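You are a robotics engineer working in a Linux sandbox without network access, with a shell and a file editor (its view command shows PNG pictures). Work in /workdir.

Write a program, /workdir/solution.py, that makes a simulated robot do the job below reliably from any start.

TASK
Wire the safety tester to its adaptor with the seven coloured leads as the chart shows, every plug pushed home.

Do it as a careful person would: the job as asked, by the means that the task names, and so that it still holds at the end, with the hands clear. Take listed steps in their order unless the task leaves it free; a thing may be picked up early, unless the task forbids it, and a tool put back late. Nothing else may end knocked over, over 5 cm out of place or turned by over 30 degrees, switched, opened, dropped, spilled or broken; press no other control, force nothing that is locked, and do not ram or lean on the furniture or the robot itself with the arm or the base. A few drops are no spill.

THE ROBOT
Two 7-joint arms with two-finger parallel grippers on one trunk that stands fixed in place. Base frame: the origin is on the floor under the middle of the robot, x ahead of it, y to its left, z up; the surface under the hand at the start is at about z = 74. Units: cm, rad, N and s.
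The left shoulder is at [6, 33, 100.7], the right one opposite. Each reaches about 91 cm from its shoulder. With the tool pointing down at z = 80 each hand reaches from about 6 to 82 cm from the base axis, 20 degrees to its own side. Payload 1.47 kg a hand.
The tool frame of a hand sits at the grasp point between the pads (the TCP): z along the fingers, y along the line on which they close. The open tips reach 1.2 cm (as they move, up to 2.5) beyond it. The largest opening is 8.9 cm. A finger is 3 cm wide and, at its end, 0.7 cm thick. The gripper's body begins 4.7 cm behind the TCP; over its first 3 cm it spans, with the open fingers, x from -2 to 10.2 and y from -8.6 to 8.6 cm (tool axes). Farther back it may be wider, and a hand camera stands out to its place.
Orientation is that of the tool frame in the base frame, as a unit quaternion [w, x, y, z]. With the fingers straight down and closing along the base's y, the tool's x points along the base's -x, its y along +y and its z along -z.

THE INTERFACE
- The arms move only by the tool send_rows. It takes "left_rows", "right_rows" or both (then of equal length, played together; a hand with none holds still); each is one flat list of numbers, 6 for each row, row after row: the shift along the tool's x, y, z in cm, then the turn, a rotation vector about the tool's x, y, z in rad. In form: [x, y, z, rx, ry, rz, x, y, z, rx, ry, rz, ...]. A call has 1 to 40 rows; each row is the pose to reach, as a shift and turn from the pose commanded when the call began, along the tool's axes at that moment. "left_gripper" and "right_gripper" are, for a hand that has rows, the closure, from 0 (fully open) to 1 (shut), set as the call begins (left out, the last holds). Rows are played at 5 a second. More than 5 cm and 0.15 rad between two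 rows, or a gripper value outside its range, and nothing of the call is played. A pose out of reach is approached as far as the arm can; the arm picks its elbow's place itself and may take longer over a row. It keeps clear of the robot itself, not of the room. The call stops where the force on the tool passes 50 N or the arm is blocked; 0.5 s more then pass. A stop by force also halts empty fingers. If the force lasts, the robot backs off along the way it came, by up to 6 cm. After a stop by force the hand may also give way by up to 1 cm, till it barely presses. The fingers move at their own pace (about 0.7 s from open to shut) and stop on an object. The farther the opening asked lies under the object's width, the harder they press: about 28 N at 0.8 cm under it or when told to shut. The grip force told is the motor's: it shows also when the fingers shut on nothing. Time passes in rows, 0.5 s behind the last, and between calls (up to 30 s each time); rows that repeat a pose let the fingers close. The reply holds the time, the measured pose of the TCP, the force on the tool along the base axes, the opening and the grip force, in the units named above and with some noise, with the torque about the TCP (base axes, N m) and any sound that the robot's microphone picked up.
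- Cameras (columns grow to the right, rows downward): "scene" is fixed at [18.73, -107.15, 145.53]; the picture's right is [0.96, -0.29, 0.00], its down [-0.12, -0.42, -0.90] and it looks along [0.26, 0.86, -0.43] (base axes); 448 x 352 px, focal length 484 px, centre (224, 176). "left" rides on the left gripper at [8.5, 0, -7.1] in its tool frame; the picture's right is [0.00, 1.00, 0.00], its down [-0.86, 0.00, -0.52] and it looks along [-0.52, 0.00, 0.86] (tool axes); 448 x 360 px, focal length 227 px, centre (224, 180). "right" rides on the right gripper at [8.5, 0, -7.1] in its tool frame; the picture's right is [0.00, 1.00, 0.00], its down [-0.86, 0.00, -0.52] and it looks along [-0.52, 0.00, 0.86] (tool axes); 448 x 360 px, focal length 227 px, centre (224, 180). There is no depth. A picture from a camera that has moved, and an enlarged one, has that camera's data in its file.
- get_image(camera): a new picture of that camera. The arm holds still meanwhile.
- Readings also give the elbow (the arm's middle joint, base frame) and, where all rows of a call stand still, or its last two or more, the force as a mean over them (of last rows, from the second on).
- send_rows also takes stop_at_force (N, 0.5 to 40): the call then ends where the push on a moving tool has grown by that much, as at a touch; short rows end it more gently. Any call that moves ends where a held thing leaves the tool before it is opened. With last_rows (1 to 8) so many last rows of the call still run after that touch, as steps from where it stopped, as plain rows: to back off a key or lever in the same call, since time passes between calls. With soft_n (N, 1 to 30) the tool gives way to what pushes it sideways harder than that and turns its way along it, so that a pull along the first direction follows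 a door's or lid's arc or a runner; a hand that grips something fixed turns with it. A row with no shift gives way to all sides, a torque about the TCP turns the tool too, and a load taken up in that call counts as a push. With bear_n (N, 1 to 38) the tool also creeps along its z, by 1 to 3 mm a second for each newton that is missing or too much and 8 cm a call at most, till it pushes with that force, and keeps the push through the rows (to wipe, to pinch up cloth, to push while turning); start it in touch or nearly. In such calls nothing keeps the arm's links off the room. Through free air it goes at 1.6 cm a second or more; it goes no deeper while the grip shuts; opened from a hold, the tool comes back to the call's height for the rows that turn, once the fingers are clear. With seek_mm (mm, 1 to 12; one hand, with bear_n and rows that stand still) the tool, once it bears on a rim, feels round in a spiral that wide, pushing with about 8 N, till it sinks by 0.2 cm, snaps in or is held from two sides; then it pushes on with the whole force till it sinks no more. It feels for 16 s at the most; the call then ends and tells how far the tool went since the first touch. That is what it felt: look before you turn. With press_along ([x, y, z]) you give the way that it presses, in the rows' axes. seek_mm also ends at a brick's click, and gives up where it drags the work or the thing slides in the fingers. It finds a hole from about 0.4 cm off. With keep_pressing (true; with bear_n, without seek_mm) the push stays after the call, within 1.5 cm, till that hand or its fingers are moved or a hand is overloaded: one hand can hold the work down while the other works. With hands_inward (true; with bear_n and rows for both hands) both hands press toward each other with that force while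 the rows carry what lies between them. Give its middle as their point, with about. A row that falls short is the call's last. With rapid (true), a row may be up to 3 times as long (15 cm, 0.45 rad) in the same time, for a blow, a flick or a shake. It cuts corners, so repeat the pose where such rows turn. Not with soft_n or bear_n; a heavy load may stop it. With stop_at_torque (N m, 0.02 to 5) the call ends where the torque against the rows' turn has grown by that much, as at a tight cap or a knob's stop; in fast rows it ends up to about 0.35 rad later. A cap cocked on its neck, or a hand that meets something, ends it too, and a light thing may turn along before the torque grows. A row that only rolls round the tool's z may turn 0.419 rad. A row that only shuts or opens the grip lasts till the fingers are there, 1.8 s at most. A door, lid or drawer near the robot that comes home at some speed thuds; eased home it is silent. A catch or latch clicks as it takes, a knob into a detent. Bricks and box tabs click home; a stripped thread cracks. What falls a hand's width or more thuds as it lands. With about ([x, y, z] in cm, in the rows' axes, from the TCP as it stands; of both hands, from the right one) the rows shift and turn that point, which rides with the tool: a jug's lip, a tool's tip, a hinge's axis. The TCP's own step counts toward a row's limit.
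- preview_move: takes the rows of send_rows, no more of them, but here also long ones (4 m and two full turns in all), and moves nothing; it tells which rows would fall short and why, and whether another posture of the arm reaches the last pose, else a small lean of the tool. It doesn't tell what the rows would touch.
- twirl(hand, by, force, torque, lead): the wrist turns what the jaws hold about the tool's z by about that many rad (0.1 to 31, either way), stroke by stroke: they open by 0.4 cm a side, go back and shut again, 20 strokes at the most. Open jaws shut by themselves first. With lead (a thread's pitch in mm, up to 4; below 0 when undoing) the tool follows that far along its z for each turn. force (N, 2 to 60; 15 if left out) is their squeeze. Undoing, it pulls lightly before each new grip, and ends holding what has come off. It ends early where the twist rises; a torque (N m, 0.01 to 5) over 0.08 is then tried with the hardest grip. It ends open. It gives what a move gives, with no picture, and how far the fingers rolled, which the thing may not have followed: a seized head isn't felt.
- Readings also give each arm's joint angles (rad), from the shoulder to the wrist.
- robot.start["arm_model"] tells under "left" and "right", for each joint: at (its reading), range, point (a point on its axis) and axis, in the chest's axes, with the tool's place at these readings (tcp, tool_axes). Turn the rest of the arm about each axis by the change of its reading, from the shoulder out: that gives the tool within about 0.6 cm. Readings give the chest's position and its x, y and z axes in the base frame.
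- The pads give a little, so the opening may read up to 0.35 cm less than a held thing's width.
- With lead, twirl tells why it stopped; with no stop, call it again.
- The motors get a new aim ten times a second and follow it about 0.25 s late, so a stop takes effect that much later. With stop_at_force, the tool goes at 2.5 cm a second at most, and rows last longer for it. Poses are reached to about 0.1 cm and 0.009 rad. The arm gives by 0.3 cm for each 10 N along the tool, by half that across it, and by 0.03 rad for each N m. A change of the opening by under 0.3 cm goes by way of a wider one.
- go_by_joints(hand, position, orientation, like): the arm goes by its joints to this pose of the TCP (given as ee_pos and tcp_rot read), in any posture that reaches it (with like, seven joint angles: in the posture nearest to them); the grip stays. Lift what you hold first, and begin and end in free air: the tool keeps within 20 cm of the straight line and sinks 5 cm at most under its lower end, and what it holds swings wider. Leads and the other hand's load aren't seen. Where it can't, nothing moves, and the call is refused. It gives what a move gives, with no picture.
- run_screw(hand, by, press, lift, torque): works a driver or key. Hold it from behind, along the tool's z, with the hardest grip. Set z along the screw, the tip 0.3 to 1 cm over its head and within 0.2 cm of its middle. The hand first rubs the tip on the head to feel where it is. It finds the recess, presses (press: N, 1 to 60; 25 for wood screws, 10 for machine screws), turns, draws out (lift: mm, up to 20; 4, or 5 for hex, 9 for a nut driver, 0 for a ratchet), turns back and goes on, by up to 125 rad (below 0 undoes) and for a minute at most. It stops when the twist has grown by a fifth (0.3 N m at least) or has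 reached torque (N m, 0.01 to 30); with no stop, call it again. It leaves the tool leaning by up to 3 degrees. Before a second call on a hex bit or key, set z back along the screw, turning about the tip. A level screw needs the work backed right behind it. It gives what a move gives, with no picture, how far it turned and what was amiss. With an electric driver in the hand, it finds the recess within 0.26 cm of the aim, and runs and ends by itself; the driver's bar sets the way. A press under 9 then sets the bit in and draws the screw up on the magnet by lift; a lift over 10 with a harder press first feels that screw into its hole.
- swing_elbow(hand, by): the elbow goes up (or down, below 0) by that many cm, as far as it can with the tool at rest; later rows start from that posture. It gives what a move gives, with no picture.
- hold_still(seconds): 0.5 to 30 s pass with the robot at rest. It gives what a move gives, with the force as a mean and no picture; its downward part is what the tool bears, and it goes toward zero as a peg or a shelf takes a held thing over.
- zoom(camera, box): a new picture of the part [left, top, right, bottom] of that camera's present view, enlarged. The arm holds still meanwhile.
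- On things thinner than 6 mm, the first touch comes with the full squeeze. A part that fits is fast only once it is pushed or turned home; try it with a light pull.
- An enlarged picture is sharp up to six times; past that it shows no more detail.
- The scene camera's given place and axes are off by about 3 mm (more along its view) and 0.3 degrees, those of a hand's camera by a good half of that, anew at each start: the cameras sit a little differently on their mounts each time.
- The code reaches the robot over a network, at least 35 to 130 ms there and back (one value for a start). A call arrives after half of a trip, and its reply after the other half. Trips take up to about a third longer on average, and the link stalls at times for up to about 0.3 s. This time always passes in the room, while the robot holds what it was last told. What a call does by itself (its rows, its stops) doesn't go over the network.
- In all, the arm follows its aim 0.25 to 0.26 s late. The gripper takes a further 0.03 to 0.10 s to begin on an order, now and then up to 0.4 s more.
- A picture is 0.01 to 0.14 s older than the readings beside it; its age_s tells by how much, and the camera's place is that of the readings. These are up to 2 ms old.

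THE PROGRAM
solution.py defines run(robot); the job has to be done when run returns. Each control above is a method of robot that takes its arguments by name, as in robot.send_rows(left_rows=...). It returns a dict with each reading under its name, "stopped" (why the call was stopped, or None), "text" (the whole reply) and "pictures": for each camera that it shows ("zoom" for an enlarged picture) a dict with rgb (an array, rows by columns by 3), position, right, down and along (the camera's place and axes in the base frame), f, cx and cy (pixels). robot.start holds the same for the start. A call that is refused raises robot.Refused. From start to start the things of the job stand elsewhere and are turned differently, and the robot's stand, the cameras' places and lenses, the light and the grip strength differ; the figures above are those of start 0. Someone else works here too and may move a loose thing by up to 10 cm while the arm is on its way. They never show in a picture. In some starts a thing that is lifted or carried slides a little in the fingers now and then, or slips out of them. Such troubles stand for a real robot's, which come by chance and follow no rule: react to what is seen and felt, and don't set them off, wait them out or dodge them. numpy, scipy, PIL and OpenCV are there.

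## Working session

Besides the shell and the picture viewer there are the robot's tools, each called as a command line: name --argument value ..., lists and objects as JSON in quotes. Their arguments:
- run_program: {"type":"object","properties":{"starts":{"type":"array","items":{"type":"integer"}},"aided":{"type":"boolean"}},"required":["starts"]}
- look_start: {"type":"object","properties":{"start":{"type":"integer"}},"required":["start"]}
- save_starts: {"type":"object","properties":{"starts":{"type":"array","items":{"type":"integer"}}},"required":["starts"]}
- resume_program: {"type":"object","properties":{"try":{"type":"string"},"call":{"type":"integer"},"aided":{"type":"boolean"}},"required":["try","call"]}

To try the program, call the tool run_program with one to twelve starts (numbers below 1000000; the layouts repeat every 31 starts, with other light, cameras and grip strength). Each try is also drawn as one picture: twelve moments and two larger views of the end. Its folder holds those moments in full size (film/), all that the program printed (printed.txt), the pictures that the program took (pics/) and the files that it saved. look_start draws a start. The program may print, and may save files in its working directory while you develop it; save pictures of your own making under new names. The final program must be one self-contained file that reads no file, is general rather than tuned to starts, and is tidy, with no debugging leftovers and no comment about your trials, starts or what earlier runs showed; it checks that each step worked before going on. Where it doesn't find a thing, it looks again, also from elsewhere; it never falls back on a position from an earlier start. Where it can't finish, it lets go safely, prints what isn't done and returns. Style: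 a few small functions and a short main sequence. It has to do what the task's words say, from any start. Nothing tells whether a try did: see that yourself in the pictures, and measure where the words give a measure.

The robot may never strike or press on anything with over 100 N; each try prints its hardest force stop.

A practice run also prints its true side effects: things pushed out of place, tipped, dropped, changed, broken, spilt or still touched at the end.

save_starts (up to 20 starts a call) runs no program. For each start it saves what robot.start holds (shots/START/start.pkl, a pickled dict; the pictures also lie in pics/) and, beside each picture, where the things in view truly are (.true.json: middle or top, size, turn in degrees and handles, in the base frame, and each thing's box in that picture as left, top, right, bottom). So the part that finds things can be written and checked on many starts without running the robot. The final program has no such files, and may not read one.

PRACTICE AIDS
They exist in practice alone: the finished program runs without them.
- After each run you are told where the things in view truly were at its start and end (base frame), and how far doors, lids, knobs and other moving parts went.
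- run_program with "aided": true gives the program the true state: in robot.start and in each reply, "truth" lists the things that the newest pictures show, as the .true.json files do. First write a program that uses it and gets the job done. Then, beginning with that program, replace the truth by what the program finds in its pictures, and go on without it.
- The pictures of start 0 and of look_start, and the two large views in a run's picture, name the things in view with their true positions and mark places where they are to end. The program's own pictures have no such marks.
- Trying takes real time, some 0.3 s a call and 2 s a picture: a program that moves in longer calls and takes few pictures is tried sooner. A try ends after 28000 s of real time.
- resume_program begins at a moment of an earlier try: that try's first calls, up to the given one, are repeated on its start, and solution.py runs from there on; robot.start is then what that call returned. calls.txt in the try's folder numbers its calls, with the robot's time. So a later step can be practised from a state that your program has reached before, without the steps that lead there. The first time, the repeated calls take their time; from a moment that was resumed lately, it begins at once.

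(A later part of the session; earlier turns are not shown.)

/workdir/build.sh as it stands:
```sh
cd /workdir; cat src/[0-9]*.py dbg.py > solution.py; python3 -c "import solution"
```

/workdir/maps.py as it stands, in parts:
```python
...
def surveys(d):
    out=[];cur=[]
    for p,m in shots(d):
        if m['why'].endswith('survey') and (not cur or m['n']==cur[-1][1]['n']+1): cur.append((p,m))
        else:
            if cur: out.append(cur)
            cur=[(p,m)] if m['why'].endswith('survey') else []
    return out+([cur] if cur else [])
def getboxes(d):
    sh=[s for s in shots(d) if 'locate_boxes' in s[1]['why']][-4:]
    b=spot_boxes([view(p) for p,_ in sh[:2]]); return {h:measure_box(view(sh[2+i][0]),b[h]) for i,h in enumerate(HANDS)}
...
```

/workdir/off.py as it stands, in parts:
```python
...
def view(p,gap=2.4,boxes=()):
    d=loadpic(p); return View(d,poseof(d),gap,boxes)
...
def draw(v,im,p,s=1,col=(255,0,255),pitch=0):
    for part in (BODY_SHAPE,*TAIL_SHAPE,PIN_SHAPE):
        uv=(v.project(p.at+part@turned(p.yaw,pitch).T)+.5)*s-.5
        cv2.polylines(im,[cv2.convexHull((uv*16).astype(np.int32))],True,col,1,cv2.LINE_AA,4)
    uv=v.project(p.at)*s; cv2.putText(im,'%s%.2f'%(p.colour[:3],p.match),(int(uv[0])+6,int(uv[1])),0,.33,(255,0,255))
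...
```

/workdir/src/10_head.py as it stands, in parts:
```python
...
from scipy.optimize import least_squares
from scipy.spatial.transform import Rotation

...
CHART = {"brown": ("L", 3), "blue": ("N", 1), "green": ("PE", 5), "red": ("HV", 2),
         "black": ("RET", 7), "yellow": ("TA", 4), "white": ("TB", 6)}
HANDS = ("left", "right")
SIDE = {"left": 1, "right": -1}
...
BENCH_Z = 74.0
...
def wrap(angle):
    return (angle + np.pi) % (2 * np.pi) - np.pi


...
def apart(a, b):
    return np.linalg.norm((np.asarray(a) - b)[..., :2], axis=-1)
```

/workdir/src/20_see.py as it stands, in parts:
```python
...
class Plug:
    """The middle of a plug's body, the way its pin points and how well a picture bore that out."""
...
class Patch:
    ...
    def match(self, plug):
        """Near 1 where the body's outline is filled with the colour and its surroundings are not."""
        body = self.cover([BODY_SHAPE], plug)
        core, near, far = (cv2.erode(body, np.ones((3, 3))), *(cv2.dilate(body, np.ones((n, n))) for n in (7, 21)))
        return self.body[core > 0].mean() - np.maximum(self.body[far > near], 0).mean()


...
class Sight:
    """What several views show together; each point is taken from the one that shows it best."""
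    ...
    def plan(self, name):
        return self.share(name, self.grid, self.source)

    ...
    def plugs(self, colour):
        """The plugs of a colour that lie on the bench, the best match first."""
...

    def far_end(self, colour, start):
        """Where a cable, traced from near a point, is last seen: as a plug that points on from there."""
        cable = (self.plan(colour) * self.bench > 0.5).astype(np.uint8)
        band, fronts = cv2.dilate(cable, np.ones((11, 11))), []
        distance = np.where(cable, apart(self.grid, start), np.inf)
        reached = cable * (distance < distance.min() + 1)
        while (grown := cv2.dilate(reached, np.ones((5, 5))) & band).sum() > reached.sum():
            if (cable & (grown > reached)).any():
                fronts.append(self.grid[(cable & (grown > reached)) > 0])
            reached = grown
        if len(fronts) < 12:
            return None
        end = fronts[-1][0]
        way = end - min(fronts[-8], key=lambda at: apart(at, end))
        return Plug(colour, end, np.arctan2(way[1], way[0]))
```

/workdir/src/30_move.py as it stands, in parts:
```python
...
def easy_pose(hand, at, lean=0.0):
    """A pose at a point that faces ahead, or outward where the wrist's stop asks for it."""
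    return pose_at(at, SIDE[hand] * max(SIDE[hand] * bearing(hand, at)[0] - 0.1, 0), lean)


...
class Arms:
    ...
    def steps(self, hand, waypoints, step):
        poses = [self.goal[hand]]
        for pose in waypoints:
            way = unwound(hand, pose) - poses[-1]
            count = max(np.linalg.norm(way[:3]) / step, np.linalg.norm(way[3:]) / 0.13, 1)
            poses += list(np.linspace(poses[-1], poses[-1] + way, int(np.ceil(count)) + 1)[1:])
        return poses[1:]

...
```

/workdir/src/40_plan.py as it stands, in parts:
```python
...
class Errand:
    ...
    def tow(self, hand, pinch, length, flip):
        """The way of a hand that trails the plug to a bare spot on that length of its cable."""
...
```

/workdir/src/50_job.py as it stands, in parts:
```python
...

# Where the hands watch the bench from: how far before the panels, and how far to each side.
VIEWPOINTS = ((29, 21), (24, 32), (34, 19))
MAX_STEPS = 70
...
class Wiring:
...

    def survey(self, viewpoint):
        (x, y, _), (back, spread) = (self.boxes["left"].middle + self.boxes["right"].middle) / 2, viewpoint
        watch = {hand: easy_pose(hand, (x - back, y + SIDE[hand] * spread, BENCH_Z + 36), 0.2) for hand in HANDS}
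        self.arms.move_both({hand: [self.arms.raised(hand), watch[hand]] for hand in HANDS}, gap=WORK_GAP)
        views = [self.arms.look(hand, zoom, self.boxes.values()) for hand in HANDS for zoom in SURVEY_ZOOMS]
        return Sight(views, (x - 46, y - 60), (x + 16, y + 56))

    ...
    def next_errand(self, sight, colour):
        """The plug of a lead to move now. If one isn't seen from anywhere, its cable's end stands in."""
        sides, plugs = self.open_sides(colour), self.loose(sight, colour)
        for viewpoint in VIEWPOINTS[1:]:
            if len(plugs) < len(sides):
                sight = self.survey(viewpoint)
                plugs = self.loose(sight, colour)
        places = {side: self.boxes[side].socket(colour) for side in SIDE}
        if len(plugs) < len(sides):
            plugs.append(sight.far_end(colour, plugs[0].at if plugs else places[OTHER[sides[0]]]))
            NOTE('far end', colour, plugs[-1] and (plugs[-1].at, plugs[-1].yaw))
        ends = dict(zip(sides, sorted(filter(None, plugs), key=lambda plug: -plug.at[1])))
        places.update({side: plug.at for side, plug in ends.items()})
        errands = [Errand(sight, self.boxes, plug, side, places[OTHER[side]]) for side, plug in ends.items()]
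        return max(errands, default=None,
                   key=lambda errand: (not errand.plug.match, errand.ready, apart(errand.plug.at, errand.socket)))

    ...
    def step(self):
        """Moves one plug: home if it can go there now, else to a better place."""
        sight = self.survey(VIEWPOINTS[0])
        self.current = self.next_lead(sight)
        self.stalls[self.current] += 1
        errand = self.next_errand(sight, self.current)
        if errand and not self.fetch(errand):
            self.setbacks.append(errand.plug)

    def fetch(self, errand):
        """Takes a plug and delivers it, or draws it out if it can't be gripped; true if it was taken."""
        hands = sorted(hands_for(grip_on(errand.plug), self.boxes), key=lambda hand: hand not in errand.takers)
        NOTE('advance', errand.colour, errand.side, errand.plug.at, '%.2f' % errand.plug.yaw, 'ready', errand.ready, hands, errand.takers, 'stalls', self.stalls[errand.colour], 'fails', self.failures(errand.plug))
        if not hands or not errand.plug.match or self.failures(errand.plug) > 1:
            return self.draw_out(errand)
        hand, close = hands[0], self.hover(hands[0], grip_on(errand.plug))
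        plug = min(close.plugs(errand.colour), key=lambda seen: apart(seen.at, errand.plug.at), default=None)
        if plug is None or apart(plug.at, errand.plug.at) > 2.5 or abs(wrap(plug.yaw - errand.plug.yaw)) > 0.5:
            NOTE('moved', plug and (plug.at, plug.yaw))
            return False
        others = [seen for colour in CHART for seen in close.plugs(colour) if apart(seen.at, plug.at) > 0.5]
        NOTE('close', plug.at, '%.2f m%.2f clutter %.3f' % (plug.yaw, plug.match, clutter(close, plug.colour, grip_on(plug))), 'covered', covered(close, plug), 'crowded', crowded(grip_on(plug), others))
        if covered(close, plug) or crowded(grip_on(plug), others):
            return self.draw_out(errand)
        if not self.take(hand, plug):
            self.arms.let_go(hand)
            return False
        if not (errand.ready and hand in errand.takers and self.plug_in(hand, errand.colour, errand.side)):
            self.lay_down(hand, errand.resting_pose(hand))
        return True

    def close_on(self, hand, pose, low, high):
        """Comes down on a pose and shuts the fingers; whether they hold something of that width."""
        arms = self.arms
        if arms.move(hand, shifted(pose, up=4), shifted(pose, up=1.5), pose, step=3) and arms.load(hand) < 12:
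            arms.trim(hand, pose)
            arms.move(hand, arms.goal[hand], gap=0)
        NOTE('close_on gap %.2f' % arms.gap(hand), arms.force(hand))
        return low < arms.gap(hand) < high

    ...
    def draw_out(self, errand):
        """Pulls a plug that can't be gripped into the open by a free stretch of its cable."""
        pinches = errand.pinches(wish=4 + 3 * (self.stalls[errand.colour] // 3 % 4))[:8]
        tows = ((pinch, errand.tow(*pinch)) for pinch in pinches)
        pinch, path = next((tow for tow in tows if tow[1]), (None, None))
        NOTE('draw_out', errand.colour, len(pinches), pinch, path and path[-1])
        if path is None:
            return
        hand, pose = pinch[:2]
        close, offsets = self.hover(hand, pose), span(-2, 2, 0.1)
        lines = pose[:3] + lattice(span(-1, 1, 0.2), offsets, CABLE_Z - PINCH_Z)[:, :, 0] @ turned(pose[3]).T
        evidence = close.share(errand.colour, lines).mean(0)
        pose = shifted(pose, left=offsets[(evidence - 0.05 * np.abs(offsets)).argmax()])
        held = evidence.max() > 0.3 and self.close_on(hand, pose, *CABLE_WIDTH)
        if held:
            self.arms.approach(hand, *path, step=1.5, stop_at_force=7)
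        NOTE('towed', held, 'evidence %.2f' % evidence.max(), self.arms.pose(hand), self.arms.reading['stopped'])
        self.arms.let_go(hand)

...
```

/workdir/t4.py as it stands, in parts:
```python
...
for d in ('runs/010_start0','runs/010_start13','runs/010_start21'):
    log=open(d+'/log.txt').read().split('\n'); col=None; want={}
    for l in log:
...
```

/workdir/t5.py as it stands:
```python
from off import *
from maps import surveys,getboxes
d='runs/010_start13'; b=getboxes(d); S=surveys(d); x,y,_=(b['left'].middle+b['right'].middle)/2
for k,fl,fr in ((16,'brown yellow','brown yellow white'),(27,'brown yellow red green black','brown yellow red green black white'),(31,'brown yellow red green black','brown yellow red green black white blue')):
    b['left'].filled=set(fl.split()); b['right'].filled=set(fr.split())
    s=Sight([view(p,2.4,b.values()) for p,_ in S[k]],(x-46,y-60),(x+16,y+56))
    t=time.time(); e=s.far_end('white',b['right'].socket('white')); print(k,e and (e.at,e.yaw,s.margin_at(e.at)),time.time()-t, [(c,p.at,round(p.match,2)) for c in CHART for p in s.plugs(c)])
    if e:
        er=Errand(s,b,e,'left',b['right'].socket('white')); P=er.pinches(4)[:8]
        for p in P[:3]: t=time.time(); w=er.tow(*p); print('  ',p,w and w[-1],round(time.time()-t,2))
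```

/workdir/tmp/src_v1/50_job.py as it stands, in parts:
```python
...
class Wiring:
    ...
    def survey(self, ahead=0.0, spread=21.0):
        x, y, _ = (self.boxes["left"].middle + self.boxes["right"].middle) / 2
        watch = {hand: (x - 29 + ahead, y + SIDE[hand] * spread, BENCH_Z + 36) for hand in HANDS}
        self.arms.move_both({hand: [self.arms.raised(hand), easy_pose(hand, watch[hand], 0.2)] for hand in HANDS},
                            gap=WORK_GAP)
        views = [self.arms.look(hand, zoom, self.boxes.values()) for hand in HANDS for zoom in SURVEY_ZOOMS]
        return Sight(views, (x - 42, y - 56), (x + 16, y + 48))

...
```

View /workdir/tmp/a.png

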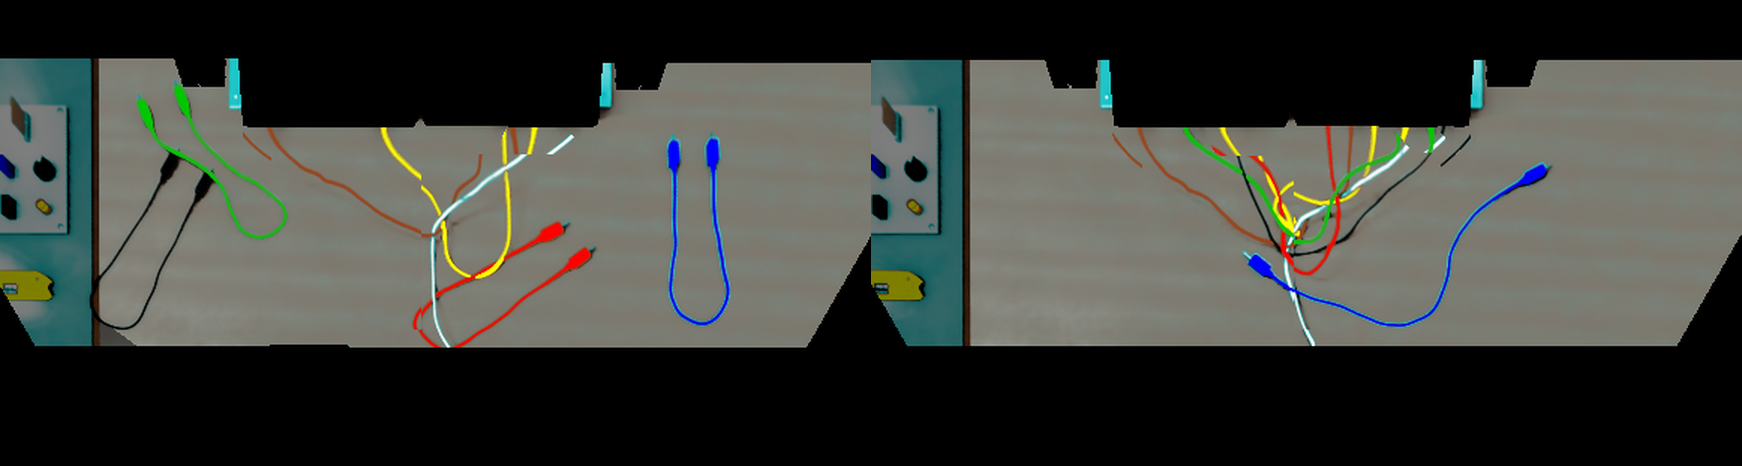

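```bash
cd /workdir && python3 - <<'EOF'
def sub(f,a,b,n=1):
    s=open(f).read(); assert s.count(a)>=1,(f,a); open(f,'w').write(s.replace(a,b,n))
f='src/20_see.py'; s=open(f).read(); s=s[:s.index('    def far_end')]+'''    def far_end(self, colour, start):
        """Where a cable, traced from near a point across small gaps, ends: as a plug that points on."""
        cable = cv2.blur(self.plan(colour) * self.bench, (3, 3))[::3, ::3] > 0.3
        points = self.grid[::3, ::3][cable][:2000]
        if len(points) < 8:
            return None
        gaps = apart(points[:, None], points)
        tree = minimum_spanning_tree(np.where(gaps < 5, gaps, 0))
        first = np.argmin(apart(points, start) + 100 * ((gaps < 3).sum(1) < 4))
        last = breadth_first_order(tree, first, directed=False)[0][-1]
        way = points[last] - points[gaps[last] < 4].mean(0)
        return Plug(colour, points[last], np.arctan2(way[1], way[0]))
'''; open(f,'w').write(s)
sub('src/10_head.py','from scipy.spatial','from scipy.sparse.csgraph import breadth_first_order, minimum_spanning_tree\nfrom scipy.spatial')
f='src/50_job.py'
sub(f,'''# Where the hands watch the bench from: how far before the panels, and how far to each side.
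VIEWPOINTS = ((29, 21), (24, 32), (34, 19))''','''# Where the hands watch the bench from: how far before the panels, how far to each side, at what lean.
VIEWPOINTS = ((29, 21, 0.2), (26, 32, 0.25), (27, 19, -0.05))''')
sub(f,'''        (x, y, _), (back, spread) = (self.boxes["left"].middle + self.boxes["right"].middle) / 2, viewpoint
        watch = {hand: easy_pose(hand, (x - back, y + SIDE[hand] * spread, BENCH_Z + 36), 0.2) for hand in HANDS}''','''        x, y, _ = (self.boxes["left"].middle + self.boxes["right"].middle) / 2
        watch = {hand: easy_pose(hand, (x - back, y + SIDE[hand] * spread, BENCH_Z + 36), lean) for hand in HANDS}''')
sub(f,'def survey(self, viewpoint):','def survey(self, back, spread, lean):')
sub(f,'self.survey(viewpoint)','self.survey(*viewpoint)')
sub(f,'self.survey(VIEWPOINTS[0])','self.survey(*VIEWPOINTS[0])')
EOF
python3 t5.py | cut -c1-200; cat > t7.py <<'EOF'
from off import *
from maps import surveys,getboxes
for d in ('runs/010_start13','runs/010_start0','runs/010_start21'):
    b=getboxes(d); S=surveys(d); x,y,_=(b['left'].middle+b['right'].middle)/2
    s=Sight([view(p,2.4,b.values()) for p,_ in S[0]],(x-46,y-60),(x+16,y+56))
    for c in CHART:
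        P=s.plugs(c)
        if len(P)>1:
            e=s.far_end(c,P[0].at); print(d[-7:],c,'%.1f %.1f'%(apart(e.at,P[1].at),wrap(e.yaw-P[1].yaw)),end=' | ')
    print()
EOF
python3 t7.py
```

```text
16 (array([39.96, -3.6 , 74.6 ]), np.float64(-2.60117315331921), np.float32(0.573)) 0.5174660682678223 [('blue', array([ 65.13, -33.8 ,  74.6 ]), np.float32(0.82)), ('blue', array([ 65.41, -38.96,  74
   ('right', array([42.87, -2.06, 76.55, -2.78,  0.  ]), 3, 0) [53.68  2.88 77.55 -2.7   0.  ] 0.04
   ('right', array([49.84, -1.46, 76.55,  0.06,  0.  ]), 10, 3.141592653589793) [60.01  5.88 77.55  0.44  0.  ] 0.04
   ('left', array([49.84, -1.46, 76.55,  0.06,  0.  ]), 10, 3.141592653589793) [60.01  5.88 77.55  0.44  0.  ] 0.04
27 (array([60.96, -8.4 , 74.6 ]), np.float64(2.1112158270654833), np.float32(16.23502)) 0.487438440322876 [('blue', array([50.48,  4.28, 74.6 ]), np.float32(0.84)), ('blue', array([ 62.49, -32.36,  74
31 (array([61.56, -9.  , 74.6 ]), np.float64(2.055274255831921), np.float32(15.853019)) 0.42226457595825195 [('blue', array([41.84, 12.95, 74.6 ]), np.float32(0.84))]
start13 brown 16.0 -2.8 | start13 blue 1.6 0.3 | start13 green 1.7 0.0 | start13 red 17.0 2.7 | start13 black 22.2 2.1 | start13 yellow 11.5 2.8 | start13 white 1.7 0.0 | 
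_start0 brown 19.8 -2.8 | _start0 green 1.4 0.0 | _start0 red 2.0 -0.3 | _start0 black 22.3 1.8 | _start0 yellow 23.0 2.3 | _start0 white 21.4 2.9 | 
start21 brown 1.8 -0.2 | start21 blue 1.6 -0.3 | start21 green 1.9 0.1 | start21 red 22.7 2.5 | start21 black 12.9 3.0 | start21 yellow 1.8 0.1 | start21 white 4.6 -1.6 | 
```

```bash
cd /workdir && python3 - <<'EOF'
f='src/20_see.py'; s=open(f).read(); s=s[:s.index('    def far_end')]+'''    def far_end(self, colour, start):
        """Where a cable, traced from near a point across its gaps, ends: as a plug that points on."""
        cable = cv2.blur(self.plan(colour) * self.bench, (3, 3))[::3, ::3] > 0.25
        points = self.grid[::3, ::3][cable][:2000]
        points = points[(apart(points[:, None], points) < 2).sum(1) > 3]
        if len(points) < 8:
            return None
        gaps = apart(points[:, None], points)
        tree = minimum_spanning_tree(np.where(gaps < 15, gaps, 0))
        last = breadth_first_order(tree, apart(points, start).argmin(), directed=False)[0][-1]
        way = points[last] - points[gaps[last] < 4].mean(0)
        return Plug(colour, points[last], np.arctan2(way[1], way[0]))
'''; open(f,'w').write(s)
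EOF
python3 t5.py | cut -c1-140; python3 t7.py; sh build.sh; python3 fake.py runs/008_start13 1.2 3
```

```text
16 (array([40.56, -3.  , 74.6 ]), np.float64(-2.7776136970801506), np.float32(1.146)) 0.47892022132873535 [('blue', array([ 65.13, -33.8 ,  
   ('right', array([49.65, -1.5 , 76.55,  0.  ,  0.  ]), 9, 3.141592653589793) [58.69  7.81 77.55  0.54  0.  ] 0.04
   ('left', array([49.65, -1.5 , 76.55,  0.  ,  0.  ]), 9, 3.141592653589793) [58.69  7.81 77.55  0.54  0.  ] 0.04
   ('right', array([50.65, -1.49, 76.55,  0.  ,  0.  ]), 10, 3.141592653589793) [59.55  8.32 77.55  0.54  0.  ] 0.04
27 (array([40.56, -2.4 , 74.6 ]), np.float64(-2.7776136970801506), np.float32(0.95500004)) 0.5489397048950195 [('blue', array([50.48,  4.28,
   ('right', array([43.63, -1.17, 76.55, -2.72,  0.  ]), 3, 0) [52.93 11.87 77.55 -2.28  0.  ] 0.04
   ('right', array([43.63, -1.17, 76.55,  0.42,  0.  ]), 3, 3.141592653589793) [ 53.52 -10.37  77.55   5.73   0.  ] 0.04
   ('left', array([43.63, -1.17, 76.55,  0.42,  0.  ]), 3, 3.141592653589793) [ 53.52 -10.37  77.55   5.73   0.  ] 0.04
31 (array([39.96, -6.  , 74.6 ]), np.float64(-2.709184878019254), np.float32(0.382)) 0.3900260925292969 [('blue', array([41.84, 12.95, 74.6 
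   ('right', array([45.45, -3.08, 76.55, -2.89,  0.  ]), 6, 0) [54.45  8.2  77.55 -2.37  0.  ] 0.04
   ('right', array([43.57, -3.75, 76.55, -2.53,  0.  ]), 4, 0) [53.02  6.8  77.55 -2.37  0.  ] 0.04
   ('right', array([46.42, -2.83, 76.55, -2.89,  0.  ]), 7, 0) [55.16  8.9  77.55 -2.37  0.  ] 0.04
start13 brown 16.0 -2.8 | start13 blue 1.6 0.3 | start13 green 1.7 0.0 | start13 red 17.0 2.7 | start13 black 22.5 2.0 | start13 yellow 11.5 2.8 | start13 white 1.7 0.0 | 
_start0 brown 19.8 -2.9 | _start0 green 1.4 0.1 | _start0 red 2.0 -0.3 | _start0 black 17.6 2.9 | _start0 yellow 23.0 2.3 | _start0 white 21.4 2.6 | 
start21 brown 1.8 -0.2 | start21 blue 1.6 -0.3 | start21 green 1.9 0.2 | start21 red 22.8 2.7 | start21 black 12.9 3.0 | start21 yellow 1.8 0.1 | start21 white 1.8 0.1 | 
Not plugged in: blue at the tester, blue at the adaptor, green at the tester, green at the adaptor, red at the tester, red at the adaptor, black at the tester, black at the adaptor, yellow at the adaptor, white at the tester, white at the adaptor
```

run_program --starts '[0,21,25,46,18,3]' --aided true

```text
start 0: the program ran to its end; ended at 1465 s after 1076 calls; force stops 0; side effects: none; picture: runs/011_start0/film.png
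truly, at the start (base frame, cm): brown test lead middle [41.2, 4.0, 74.2]; brown test plug middle [54.1, 8.4, 74.6], turned -82.0 degrees; brown test plug middle [54.8, 3.3, 74.6], turned -82.0 degrees; blue test lead middle [59.7, -20.0, 74.2]; blue test plug middle [71.6, -26.5, 74.6], turned -130.0 degrees; blue test plug middle [68.3, -30.5, 74.6], turned -130.0 degrees; green test lead middle [43.6, 29.0, 74.2]; green test plug middle [57.1, 30.9, 74.6], turned -93.0 degrees; green test plug middle [56.8, 25.7, 74.6], turned -93.0 degrees; red test lead middle [45.6, -15.2, 74.4]; red test plug middle [58.8, -11.8, 74.6], turned -79.0 degrees; red test plug middle [59.0, -16.8, 74.6], turned -90.0 degrees; black test lead middle [45.3, 42.9, 74.2]; black test plug middle [58.8, 44.3, 74.6], turned -95.0 degrees; black test plug middle [58.4, 39.1, 74.6], turned -95.0 degrees; yellow test lead middle [42.8, -9.2, 74.3]
truly, at the end (base frame, cm): brown test lead middle [55.3, 13.9, 76.4]; brown test plug middle [63.6, 25.4, 78.5], turned -90.0 degrees; brown test plug middle [52.9, 10.1, 74.6], turned 16.0 degrees; blue test lead middle [51.9, 11.4, 76.8]; blue test plug middle [63.6, 22.6, 78.5], turned -100.0 degrees; blue test plug middle [63.5, 1.4, 78.5], turned -90.0 degrees; green test lead middle [54.0, 4.7, 76.8]; green test plug middle [63.6, 19.8, 78.5], turned -89.0 degrees; green test plug middle [63.6, -9.8, 78.5], turned -90.0 degrees; red test lead middle [42.7, 2.4, 75.7]; red test plug middle [46.3, -1.6, 75.4], turned -137.0 degrees; red test plug middle [40.7, 3.3, 75.1], turned -90.0 degrees; black test lead middle [53.6, 1.3, 76.1]; black test plug middle [63.6, 14.2, 78.5], turned -91.0 degrees; black test plug middle [63.5, -15.4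, 78.5], turned -90.0 degrees; yellow test lead middle [53.5, 5.6, 75.7]
Not plugged in: brown at the adaptor, red at the tester, red at the adaptor

start 21: the program ran to its end; ended at 1155 s after 1067 calls; force stops 2, the hardest at 56 N; side effects: none; picture: runs/011_start21/film.png
truly, at the start (base frame, cm): brown test lead middle [42.1, -12.5, 74.3]; brown test plug middle [51.6, -2.8, 74.6], turned -57.0 degrees; brown test plug middle [54.6, -7.0, 74.6], turned -55.0 degrees; blue test lead middle [38.9, -38.1, 74.4]; blue test plug middle [52.3, -37.3, 74.6], turned -95.0 degrees; blue test plug middle [52.0, -42.6, 74.6], turned -95.0 degrees; green test lead middle [39.2, 14.8, 74.3]; green test plug middle [52.2, 19.3, 74.6], turned -82.0 degrees; green test plug middle [52.7, 14.0, 74.6], turned -81.0 degrees; red test lead middle [38.3, -30.3, 74.2]; red test plug middle [50.0, -23.7, 74.6], turned -70.0 degrees; red test plug middle [51.9, -28.4, 74.6], turned -80.0 degrees; black test lead middle [29.8, 23.1, 74.2]; black test plug middle [42.9, 27.0, 74.6], turned -85.0 degrees; black test plug middle [43.4, 21.8, 74.6], turned -85.0 degrees; yellow test lead middle [37.8, -8.9, 74.3]
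truly, at the end (base frame, cm): brown test lead middle [51.0, 1.9, 78.0]; brown test plug middle [58.6, 15.4, 78.5], turned 90.0 degrees; brown test plug middle [58.5, -14.2, 78.5], turned -80.0 degrees; blue test lead middle [46.9, 2.2, 76.6]; blue test plug middle [58.5, 12.6, 78.5], turned -90.0 degrees; blue test plug middle [58.5, -8.6, 78.5], turned -89.0 degrees; green test lead middle [48.2, -3.4, 75.7]; green test plug middle [58.6, 9.8, 78.5], turned -90.0 degrees; green test plug middle [58.6, -19.8, 78.5], turned -91.0 degrees; red test lead middle [46.2, -3.0, 76.3]; red test plug middle [58.6, 7.0, 78.5], turned -90.0 degrees; red test plug middle [58.6, -11.4, 78.5], turned -90.0 degrees; black test lead middle [47.7, -10.4, 76.4]; black test plug middle [58.6, 4.2, 78.5], turned -89.0 degrees; black test plug middle [58.6, -25.4, 78.5], turned -90.0 degrees; yellow test lead middle [49.0, 0.7, 76.9]
Not plugged in: yellow at the adaptor, white at the tester, white at the adaptor

start 25: the program ran to its end; ended at 823 s after 1024 calls; force stops 2, the hardest at 59 N; side effects: none; picture: runs/011_start25/film.png
truly, at the start (base frame, cm): brown test lead middle [40.6, -1.0, 74.3]; brown test plug middle [52.6, 5.4, 74.6], turned -72.0 degrees; brown test plug middle [54.1, 0.5, 74.6], turned -72.0 degrees; blue test lead middle [48.1, -22.3, 74.2]; blue test plug middle [61.7, -22.4, 74.6], turned -102.0 degrees; blue test plug middle [60.7, -27.5, 74.6], turned -102.0 degrees; green test lead middle [55.1, 44.9, 74.2]; green test plug middle [67.7, 40.0, 74.6], turned -124.0 degrees; green test plug middle [64.8, 35.6, 74.6], turned -124.0 degrees; red test lead middle [36.4, -9.0, 74.3]; red test plug middle [49.3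, -5.6, 74.6], turned -80.0 degrees; red test plug middle [50.1, -10.6, 74.6], turned -87.0 degrees; black test lead middle [43.5, 31.4, 74.2]; black test plug middle [55.0, 38.6, 74.6], turned -69.0 degrees; black test plug middle [56.9, 33.8, 74.6], turned -69.0 degrees; yellow test lead middle [44.7, -7.4, 74.5]
truly, at the end (base frame, cm): brown test lead middle [52.6, 10.0, 76.4]; brown test plug middle [63.5, 25.4, 78.5], turned -90.0 degrees; brown test plug middle [63.2, -4.2, 78.5], turned -89.0 degrees; blue test lead middle [51.2, 11.9, 76.3]; blue test plug middle [63.6, 22.6, 78.5], turned -90.0 degrees; blue test plug middle [63.6, 1.4, 78.5], turned -91.0 degrees; green test lead middle [39.8, 29.7, 74.4]; green test plug middle [51.8, 37.5, 74.6], turned -68.0 degrees; green test plug middle [52.9, 29.8, 74.6], turned -88.0 degrees; red test lead middle [51.1, 6.9, 76.6]; red test plug middle [63.6, 17.0, 78.5], turned -90.0 degrees; red test plug middle [63.6, -1.4, 78.5], turned -91.0 degrees; black test lead middle [37.8, 32.4, 74.2]; black test plug middle [54.4, 36.0, 74.6], turned -92.0 degrees; black test plug middle [45.9, 21.7, 74.6], turned -106.0 degrees; yellow test lead middle [48.8, 10.1, 75.5]
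Not plugged in: green at the tester, green at the adaptor, black at the tester, black at the adaptor, yellow at the adaptor, white at the tester, white at the adaptor

start 46: the program ran to its end; ended at 1402 s after 988 calls; force stops 2, the hardest at 55 N; side effects: none; picture: runs/011_start46/film.png
truly, at the start (base frame, cm): brown test lead middle [48.5, -10.6, 74.3]; brown test plug middle [61.5, -14.7, 74.6], turned -119.0 degrees; brown test plug middle [59.1, -19.2, 74.6], turned -118.0 degrees; blue test lead middle [54.2, -45.8, 74.2]; blue test plug middle [67.6, -48.1, 74.6], turned -111.0 degrees; blue test plug middle [65.8, -53.0, 74.6], turned -111.0 degrees; green test lead middle [47.0, 8.0, 74.2]; green test plug middle [60.5, 7.3, 74.6], turned -104.0 degrees; green test plug middle [59.3, 2.2, 74.6], turned -104.0 degrees; red test lead middle [40.5, -35.9, 74.2]; red test plug middle [53.3, -31.4, 74.6], turned -81.0 degrees; red test plug middle [54.1, -36.5, 74.6], turned -81.0 degrees; black test lead middle [37.9, 6.7, 74.2]; black test plug middle [50.4, 12.1, 74.6], turned -76.0 degrees; black test plug middle [51.1, 8.5, 74.6], turned -75.0 degrees; yellow test lead middle [48.6, -26.5, 74.2]
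truly, at the end (base frame, cm): brown test lead middle [60.2, -11.2, 77.5]; brown test plug middle [68.6, 5.4, 78.5], turned -99.0 degrees; brown test plug middle [68.6, -24.2, 78.5], turned 90.0 degrees; blue test lead middle [56.5, -8.4, 76.5]; blue test plug middle [68.6, 2.6, 78.5], turned -90.0 degrees; blue test plug middle [68.6, -18.6, 78.5], turned -90.0 degrees; green test lead middle [56.0, -12.1, 75.9]; green test plug middle [68.5, -0.2, 78.5], turned -90.0 degrees; green test plug middle [64.7, -18.3, 74.7], turned -31.0 degrees; red test lead middle [56.4, -12.3, 76.3]; red test plug middle [68.6, -3.0, 78.5], turned -90.0 degrees; red test plug middle [68.6, -21.4, 78.5], turned -90.0 degrees; black test lead middle [51.5, -25.9, 75.0]; black test plug middle [49.9, -5.3, 74.6], turned -18.0 degrees; black test plug middle [68.6, -35.4, 78.5], turned -90.0 degrees; yellow test lead middle [57.3, -16.6, 76.4]
Not plugged in: green at the adaptor, black at the tester, white at the tester

start 18: the program ran to its end; ended at 808 s after 542 calls; force stops 4, the hardest at 70 N; side effects: none; picture: runs/011_start18/film.png
truly, at the start (base frame, cm): brown test lead middle [45.2, -4.7, 74.3]; brown test plug middle [58.9, -4.3, 74.6], turned -97.0 degrees; brown test plug middle [58.0, -9.1, 74.6], turned -100.0 degrees; blue test lead middle [62.7, -34.3, 74.2]; blue test plug middle [75.7, -38.5, 74.6], turned -119.0 degrees; blue test plug middle [73.1, -43.1, 74.6], turned -119.0 degrees; green test lead middle [48.5, 10.5, 74.2]; green test plug middle [58.8, 19.4, 74.6], turned -59.0 degrees; green test plug middle [61.4, 14.9, 74.6], turned -62.0 degrees; red test lead middle [35.9, -13.5, 74.0]; red test plug middle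 [49.1, -10.3, 74.6], turned -87.0 degrees; red test plug middle [49.3, -15.5, 74.6], turned -87.0 degrees; black test lead middle [54.5, 24.4, 74.2]; black test plug middle [67.3, 28.8, 74.6], turned -82.0 degrees; black test plug middle [68.1, 23.7, 74.6], turned -82.0 degrees; yellow test lead middle [44.0, -14.6, 74.3]
truly, at the end (base frame, cm): brown test lead middle [57.8, 0.2, 75.9]; brown test plug middle [68.6, 15.4, 78.5], turned -89.0 degrees; brown test plug middle [68.6, -14.2, 78.5], turned -90.0 degrees; blue test lead middle [57.8, -1.3, 76.4]; blue test plug middle [68.3, 12.6, 78.5], turned -90.0 degrees; blue test plug middle [68.6, -8.6, 78.5], turned 101.0 degrees; green test lead middle [58.1, -4.4, 75.8]; green test plug middle [68.6, 9.8, 78.5], turned -90.0 degrees; green test plug middle [68.6, -19.8, 78.5], turned -90.0 degrees; red test lead middle [56.1, -3.0, 76.2]; red test plug middle [68.6, 7.0, 78.5], turned -90.0 degrees; red test plug middle [68.6, -11.4, 78.5], turned -90.0 degrees; black test lead middle [58.0, -10.5, 76.3]; black test plug middle [68.4, 4.2, 78.5], turned -90.0 degrees; black test plug middle [68.6, -25.4, 78.5], turned -91.0 degrees; yellow test lead middle [56.4, -8.8, 75.5]
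All fourteen plugs are home.

start 3: the program ran to its end; ended at 842 s after 1089 calls; force stops 0; side effects: none; picture: runs/011_start3/film.png
truly, at the start (base frame, cm): brown test lead middle [44.0, 4.6, 74.3]; brown test plug middle [57.1, 8.5, 74.6], turned -86.0 degrees; brown test plug middle [57.5, 3.3, 74.6], turned -86.0 degrees; blue test lead middle [54.8, -34.9, 74.2]; blue test plug middle [67.7, -30.6, 74.6], turned -83.0 degrees; blue test plug middle [68.3, -35.7, 74.6], turned -83.0 degrees; green test lead middle [49.1, 30.0, 74.2]; green test plug middle [62.4, 31.6, 74.6], turned -95.0 degrees; green test plug middle [62.4, 26.4, 74.6], turned -94.0 degrees; red test lead middle [39.1, -16.9, 74.2]; red test plug middle [51.7, -11.9, 74.6], turned -79.0 degrees; red test plug middle [52.7, -17.0, 74.6], turned -79.0 degrees; black test lead middle [49.4, 40.9, 74.2]; black test plug middle [62.7, 43.8, 74.6], turned -89.0 degrees; black test plug middle [62.8, 38.6, 74.6], turned -89.0 degrees; yellow test lead middle [47.9, 2.7, 74.4]
truly, at the end (base frame, cm): brown test lead middle [47.3, 2.8, 74.4]; brown test plug middle [56.3, 11.3, 74.8], turned -135.0 degrees; brown test plug middle [57.9, 10.8, 74.7], turned -56.0 degrees; blue test lead middle [56.3, 12.5, 76.2]; blue test plug middle [68.6, 22.6, 78.5], turned -90.0 degrees; blue test plug middle [68.6, 1.4, 78.5], turned -90.0 degrees; green test lead middle [57.6, 5.0, 76.5]; green test plug middle [68.6, 19.8, 78.5], turned -90.0 degrees; green test plug middle [68.6, -9.8, 78.5], turned -90.0 degrees; red test lead middle [56.6, 10.4, 76.7]; red test plug middle [68.6, 17.0, 78.5], turned -91.0 degrees; red test plug middle [68.5, -1.4, 78.5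], turned -91.0 degrees; black test lead middle [57.5, -0.5, 76.7]; black test plug middle [68.6, 14.2, 78.5], turned -89.0 degrees; black test plug middle [68.6, -15.4, 78.5], turned -90.0 degrees; yellow test lead middle [56.1, 2.1, 75.8]
Not plugged in: brown at the tester, brown at the adaptor
```

```bash
cd /workdir && cat > brief.py <<'EOF'
"""python3 brief.py RUN [first last]: one line a step"""
import sys,re
L=open('runs/'+sys.argv[1]+'/log.txt').read().split('\n'); steps=[]; n=0
def nums(s): return [float(x) for x in re.findall(r'-?\d+\.?\d*(?:e-?\d+)?',s)]
for l in L:
    if re.match(r'\d+ ',l):
        n=int(l.split()[0])
        if steps:
            if 'heard: pop' in l: steps[-1]+=' POP@%d'%n
            if 'thud' in l: steps[-1]+=' THUD@%d'%n
            m=re.search(r"stopped[^']*",l)
            if m and 'stop_at_force' not in l and 'bear_n' not in l: steps[-1]+=' STOP@%d(%s)'%(n,l.split()[3][-18:])
        continue
    w=l.split()
    if len(w)<2: continue
    k=w[1]
    if k=='loose': steps.append('%d/%d'%(len(steps),n))
    elif k=='advance':
        v=nums(l[l.index('['):]); steps[-1]+=' %s>%s (%.0f,%.0f %.1f)%s'%(w[2][:3],w[3][0].upper(),v[0],v[1],v[3],'' if 'ready True' in l else ' nr')+(' nohand' if "e [] " in l else '')
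    elif k=='close': steps[-1]+=(' COVERED' if 'covered True' in l else '')+(' CROWDED' if 'crowded True' in l else '')
    elif k=='moved': steps[-1]+=' moved'+('None' if 'None' in l else '')
    elif k=='close_on': v=nums(l); steps[-1]+=' g%.2f'%v[0]+(' F%.0f'%v[3] if abs(v[3])>6 else '')
    elif k=='held': steps[-1]+='' if float(w[3])>.4 else ' own%s'%w[3]
    elif k=='seek': v=nums(l); steps[-1]+=' HOME' if 'True' in l else ' noseek(%.1f,%.1f,%.1f)'%tuple(v[:3])
    elif k=='lay_down': v=nums(l); steps[-1]+=' lay(None)' if 'None' in l else ' lay(%.0f,%.0f)g%.2f'%(v[0],v[1],v[5])
    elif k=='lost': steps[-1]+=' LOST g%s'%w[6]
    elif k=='draw_out': steps[-1]+=' draw[%s]'%w[3]+(' none' if 'None' in l else '')
    elif k=='towed': v=nums(l); steps[-1]+=(' tow(%.0f,%.0f)'%(v[1],v[2])+('' if 'None' in l else 'stop') if w[2]=='True' else ' notow e%.1f'%v[0])
    elif k=='far': steps[-1]+=' FAR'
    elif k=='reseat': steps[-1]+=' RESEAT %s %s'%(w[2],w[3])
a,z=(int(sys.argv[2]),int(sys.argv[3])) if len(sys.argv)>2 else (0,99)
print('\n'.join(steps[a:z]))
EOF
python3 brief.py 011_start18; echo; python3 brief.py 011_start3 0 50; grep -i "stop" runs/011_start18/log.txt | grep -v stop_at | cut -c1-330 | head; grep is_home runs/011_start18/log.txt
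```

```text
0/12 yel>L (58,-14 -0.3) g1.16 HOME
1/27 yel>R (56,-19 -0.2) g1.21 HOME
2/43 bla>R (68,24 0.2) nr nohand draw[8] g0.31 tow(49,-3)
3/55 bla>L (67,28 0.6) g1.19 HOME
4/71 bla>R (51,-0 0.3) g1.20 HOME
5/86 gre>R (61,15 0.5) nr g1.20 lay(51,-19)g1.20
6/100 gre>L (59,19 0.8) g1.21 HOME
7/116 gre>R (53,-20 -0.5) g1.19 noseek(-0.1,-0.1,0.1) lay(55,-21)g1.19
8/135 gre>R (56,-22 -1.2) g1.22 HOME
9/151 bro>L (58,-4 -0.1) COVERED draw[8] g0.31 tow(46,15)
10/164 bro>L (50,7 -1.2) g1.20 lay(50,15)g1.20
11/178 bro>L (51,16 0.3) g1.22 HOME
12/194 bro>R (58,-9 -0.5) g1.19 HOME
13/210 blu>L (76,-38 -0.5) nr g1.18 lay(50,8)g1.18
14/223 blu>R (64,-28 -1.1) nohand draw[8] g0.27 tow(53,-20)stop POP@231 STOP@231(te>step>survey>ask)
15/235 blu>L (50,9 0.7) g1.20 HOME RESEAT black right g2.03
16/258 blu>R (57,-23 -0.7) g1.20 HOME
17/274 bla>R (48,-30 -1.2) g1.19 HOME
18/289 whi>R (56,2 0.4) COVERED draw[8] g0.34 tow(44,-10)
19/303 whi>R (52,-2 0.9) g1.21 STOP@321(carry>approach>ask) LOST g1.21 STOP@322(carry>approach>ask) lay(49,-22)g1.21 STOP@324(te>step>survey>ask)
20/328 POP@329 whi>L (56,5 0.5) movedNone RESEAT blue right g0.00
21/349 whi>L (56,5 0.5) movedNone
22/356 whi>L (56,5 0.5) draw[8] g0.26 tow(43,1)
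23/368 whi>L (51,4 0.4) g1.21 HOME
24/384 whi>R (61,-19 -1.0) g1.19 F6 noseek(-0.8,0.0,0.3) lay(50,-22)g1.19
25/403 whi>R (52,-27 -0.8) g1.19 HOME
26/419 blu>R (67,-11 -0.5) nohand draw[8] g0.23 tow(49,-18)
27/430 THUD@431 blu>R (42,-13 -2.0) g1.20 HOME
28/456 red>L (49,-11 0.1) COVERED CROWDED draw[8] g0.29 tow(49,5)
29/469 red>L (49,-1 -1.6) g1.20 noseek(-0.7,0.1,-0.0) lay(50,8)g1.20
30/487 red>R (50,-12 -0.3) COVERED draw[8] g0.22 tow(50,5)
31/501 red>R (50,-2 -1.5) g1.20 HOME
32/517 red>L (53,9 0.4) g1.22 HOME RESEAT white right g1.19 POP@537 HOME

0/13 yel>L (60,-2 -0.5) g1.18 HOME
1/29 yel>R (58,-7 -0.5) g1.20 HOME
2/44 whi>R (56,16 -0.6) g1.21 HOME
3/59 whi>L (59,19 0.9) g1.22 HOME
4/75 red>L (51,-12 0.2) g1.22 HOME
5/89 red>R (53,-17 -1.1) g1.18 HOME
6/105 gre>R (62,26 -0.1) nr g1.24 lay(49,17)g1.24
7/119 gre>L (62,32 -0.1) g1.20 HOME
8/134 gre>R (51,16 -0.4) g1.21 HOME
9/150 blu>L (67,-31 0.1) nr g1.18 lay(50,15)g1.18
10/163 blu>R (61,-23 -1.0) g1.18 HOME
11/177 blu>L (52,15 0.9) g1.20 HOME
12/193 bla>R (63,39 0.0) nr g1.21 lay(45,13)g1.21
13/206 bla>L (63,44 0.4) g1.18 HOME
14/221 bla>R (46,12 -1.0) g1.23 HOME
15/237 FAR bro>R (47,1 -1.4) draw[2] g0.47 F9 tow(49,4)stop
16/259 bro>R (50,5 0.6) moved
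17/276 FAR bro>R (47,2 -1.7) draw[8] g2.61 F18 notow e0.9
18/295 FAR bro>R (47,2 -1.8) draw[8] g2.61 F15 notow e0.9
19/314 FAR bro>R (47,2 -1.3) draw[0] none
20/329 FAR bro>R (47,2 -1.4) draw[0] none
21/344 FAR bro>R (47,2 -1.5) draw[0] none
22/359 FAR bro>R (47,2 -1.4) draw[0] none
23/374 bro>R (50,5 0.6) movedNone
24/391 FAR bro>R (47,2 -1.2) draw[0] none
25/406 FAR bro>R (47,2 -1.4) draw[0] none
26/421 FAR bro>R (47,2 -1.4) draw[0] none
27/436 FAR bro>R (47,2 -1.4) draw[0] none
28/451 FAR bro>R (47,2 -1.4) draw[0] none
29/466 FAR bro>R (47,2 -1.5) draw[0] none
30/481 FAR bro>R (47,2 -1.4) draw[0] none
31/496 FAR bro>R (47,2 -1.4) draw[0] none
32/511 FAR bro>R (47,2 -1.4) draw[0] none
33/526 FAR bro>R (47,2 -1.3) draw[0] none
34/541 FAR bro>R (47,2 -1.4) draw[0] none
35/556 FAR bro>R (47,2 -1.4) draw[0] none
36/571 FAR bro>R (47,2 -1.3) draw[0] none
37/586 FAR bro>R (47,2 -1.3) draw[0] none
38/601 FAR bro>R (47,2 -1.4) draw[0] none
39/616 FAR bro>R (47,2 -1.4) draw[0] none
40/631 FAR bro>R (47,2 -1.4) draw[0] none
41/646 FAR bro>R (47,2 -1.3) draw[0] none
42/661 FAR bro>R (47,2 -1.4) draw[0] none
43/676 FAR bro>R (47,2 -1.4) draw[0] none
44/691 bro>R (49,4 -2.4) draw[8] g2.54 F24 notow e0.9
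45/710 FAR bro>R (47,2 -1.4) draw[0] none
46/725 FAR bro>R (47,2 -1.4) draw[0] none
47/740 FAR bro>R (47,2 -1.8) draw[8] g2.61 F18 notow e0.9
48/759 bro>L (58,10 0.3) g2.49 F21
49/773 bro>L (57,10 0.3) g2.45 F19
021 t26.6 r53(13.5) complete>step>fetch>plug_in>ask send n3 {'bear_n': 17, 'seek_mm': 7, 'press_along': [-1, 0, 0]} r [67.08, 1.45, 80.97] y-0.00 F[-1.1, -0.1, -0.5] g1.16 j7 -2.81 ['the right tool went since the first touch: [0.69, 0.05, 0.12]', 'heard: snap', 'stopped in row 3 (right hand): it sank and bears again, or is held 
037 t50.4 r112(14.9) complete>step>fetch>plug_in>ask send n3 {'bear_n': 17, 'seek_mm': 7, 'press_along': [-1, 0, 0]} r [67.22, -17.03, 80.9] y0.00 F[-2.5, 0.2, 0.5] g1.21 j7 -2.91 ['the right tool went since the first touch: [0.67, -0.02, 0.1]', 'heard: snap', 'stopped in row 3 (right hand): it sank and bears again, or is held f
065 t99.0 r217(9.6) complete>step>fetch>plug_in>ask send n3 {'bear_n': 17, 'seek_mm': 7, 'press_along': [-1, 0, 0]} l [67.04, 4.14, 80.87] y-0.00 F[-1.7, 0.7, 0.0] g1.19 j7 -2.86 ['the left tool went since the first touch: [0.69, -0.02, 0.11]', 'heard: snap', 'stopped in row 3 (left hand): it sank and bears again, or is held fro
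080 t127.8 r275(26.8) complete>step>fetch>plug_in>ask send n3 {'bear_n': 17, 'seek_mm': 7, 'press_along': [-1, 0, 0]} r [67.34, -25.36, 80.27] y-0.01 F[-0.9, -1.0, 0.5] g1.20 j7 -3.05 ['the right tool went since the first touch: [1.46, 0.06, -0.58]', 'heard: snap', 'stopped in row 3 (right hand): it sank and bears again, or is h
110 t166.5 r356(12.3) complete>step>fetch>plug_in>ask send n3 {'bear_n': 17, 'seek_mm': 7, 'press_along': [-1, 0, 0]} l [67.01, 9.73, 80.91] y0.00 F[-2.5, 0.2, -0.2] g1.21 j7 -2.90 ['the left tool went since the first touch: [0.67, -0.02, 0.13]', 'heard: snap', 'stopped in row 3 (left hand): it sank and bears again, or is held f
145 t242.7 r537(38.5) complete>step>fetch>plug_in>ask send n3 {'bear_n': 17, 'seek_mm': 7, 'press_along': [-1, 0, 0]} r [67.28, -19.69, 80.52] y-0.00 F[-2.8, -0.5, -2.2] g1.22 j7 -2.80 ['the right tool went since the first touch: [0.94, -0.01, -0.16]', 'heard: snap', 'stopped in row 3 (right hand): it sank and bears again, or is
188 t311.7 r665(7.4) complete>step>fetch>plug_in>ask send n3 {'bear_n': 17, 'seek_mm': 7, 'press_along': [-1, 0, 0]} l [66.96, 15.35, 80.98] y0.00 F[-2.1, 0.0, -1.0] g1.22 j7 -3.06 ['the left tool went since the first touch: [0.72, 0.02, 0.12]', 'heard: snap', 'stopped in row 3 (left hand): it sank and bears again, or is held fr
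204 t337.2 r708(12.6) complete>step>fetch>plug_in>ask send n3 {'bear_n': 17, 'seek_mm': 7, 'press_along': [-1, 0, 0]} r [66.99, -14.24, 80.89] y0.00 F[-0.8, 0.2, -0.3] g1.19 j7 -2.81 ['the right tool went since the first touch: [0.68, -0.06, 0.07]', 'heard: snap', 'stopped in row 3 (right hand): it sank and bears again, or is he
   # towed True evidence 1.00 [ 52.62 -19.89  79.05  -0.62   0.01] stopped in row 11 (right hand): the force on the tool changed by as much as was asked; the commanded pose now lies on the row's line, as far along as the tool got
231 t375.4 r782(2.7) complete>step>survey>ask send n7  l [40.71, 15.94, 109.92] y-0.00 F[-0.7, 0.3, 1.6] g2.36 j7 -2.38 | r [52.44, -19.73, 92.04] y-0.57 F[2.7, 8.6, -2.1] g2.53 j7 -2.26 ['heard: pop', 'stopped in row 3 (right hand): the force on the tool passed its limit at 70 N (the readings are from after the stop); the comma
   # is_home black [ 0.2 -0.   0. ] 0.77
   # is_home blue [ 0.2 -0.   0. ] 0.75
   # is_home brown [ 0.1 -0.   0. ] 0.66
   # is_home green [ 0.1 -0.   0. ] 0.87
   # is_home yellow [ 0.1 -0.   0. ] 0.89
   # is_home black [ 0.4 -0.3  0. ] -0.29
   # is_home brown [-0.1  -0.15  0.  ] 0.69
   # is_home green [-0.1  -0.15  0.  ] 0.89
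   # is_home yellow [-0.1  -0.15  0.  ] 0.92
   # is_home black [ 0.1 -0.   0. ] 0.76
   # is_home blue [-0.1  0.   0. ] 0.79
   # is_home brown [ 0.1 -0.   0. ] 0.67
   # is_home green [ 0.1 -0.   0. ] 0.87
   # is_home yellow [ 0.1 -0.   0. ] 0.85
   # is_home black [-0.   -0.15  0.  ] 0.67
   # is_home blue [ 0.4 -0.3  0. ] -0.50
   # is_home brown [-0.1  -0.15  0.  ] 0.73
   # is_home green [-0.1  -0.15  0.  ] 0.88
   # is_home yellow [-0.1  -0.15  0.  ] 0.93
   # is_home black [ 0.1 -0.   0. ] 0.61
   # is_home blue [-0.1  0.   0. ] 0.74
   # is_home brown [ 0.1 -0.   0. ] 0.66
   # is_home green [0.1  0.15 0.  ] 0.89
   # is_home red [ 0.1 -0.   0. ] 0.87
   # is_home white [0. 0. 0.] 0.48
   # is_home yellow [ 0.1 -0.   0. ] 0.89
   # is_home black [ 0.1  -0.15  0.  ] 0.57
   # is_home blue [-0.   -0.15  0.  ] 0.79
   # is_home brown [-0.1  -0.15  0.  ] 0.63
   # is_home green [-0.1  -0.15  0.  ] 0.89
   # is_home red [-0.1  -0.15  0.  ] 0.85
   # is_home white [ 0.3  -0.15  0.  ] 0.25
   # is_home yellow [-0.1  -0.15  0.  ] 0.93
```

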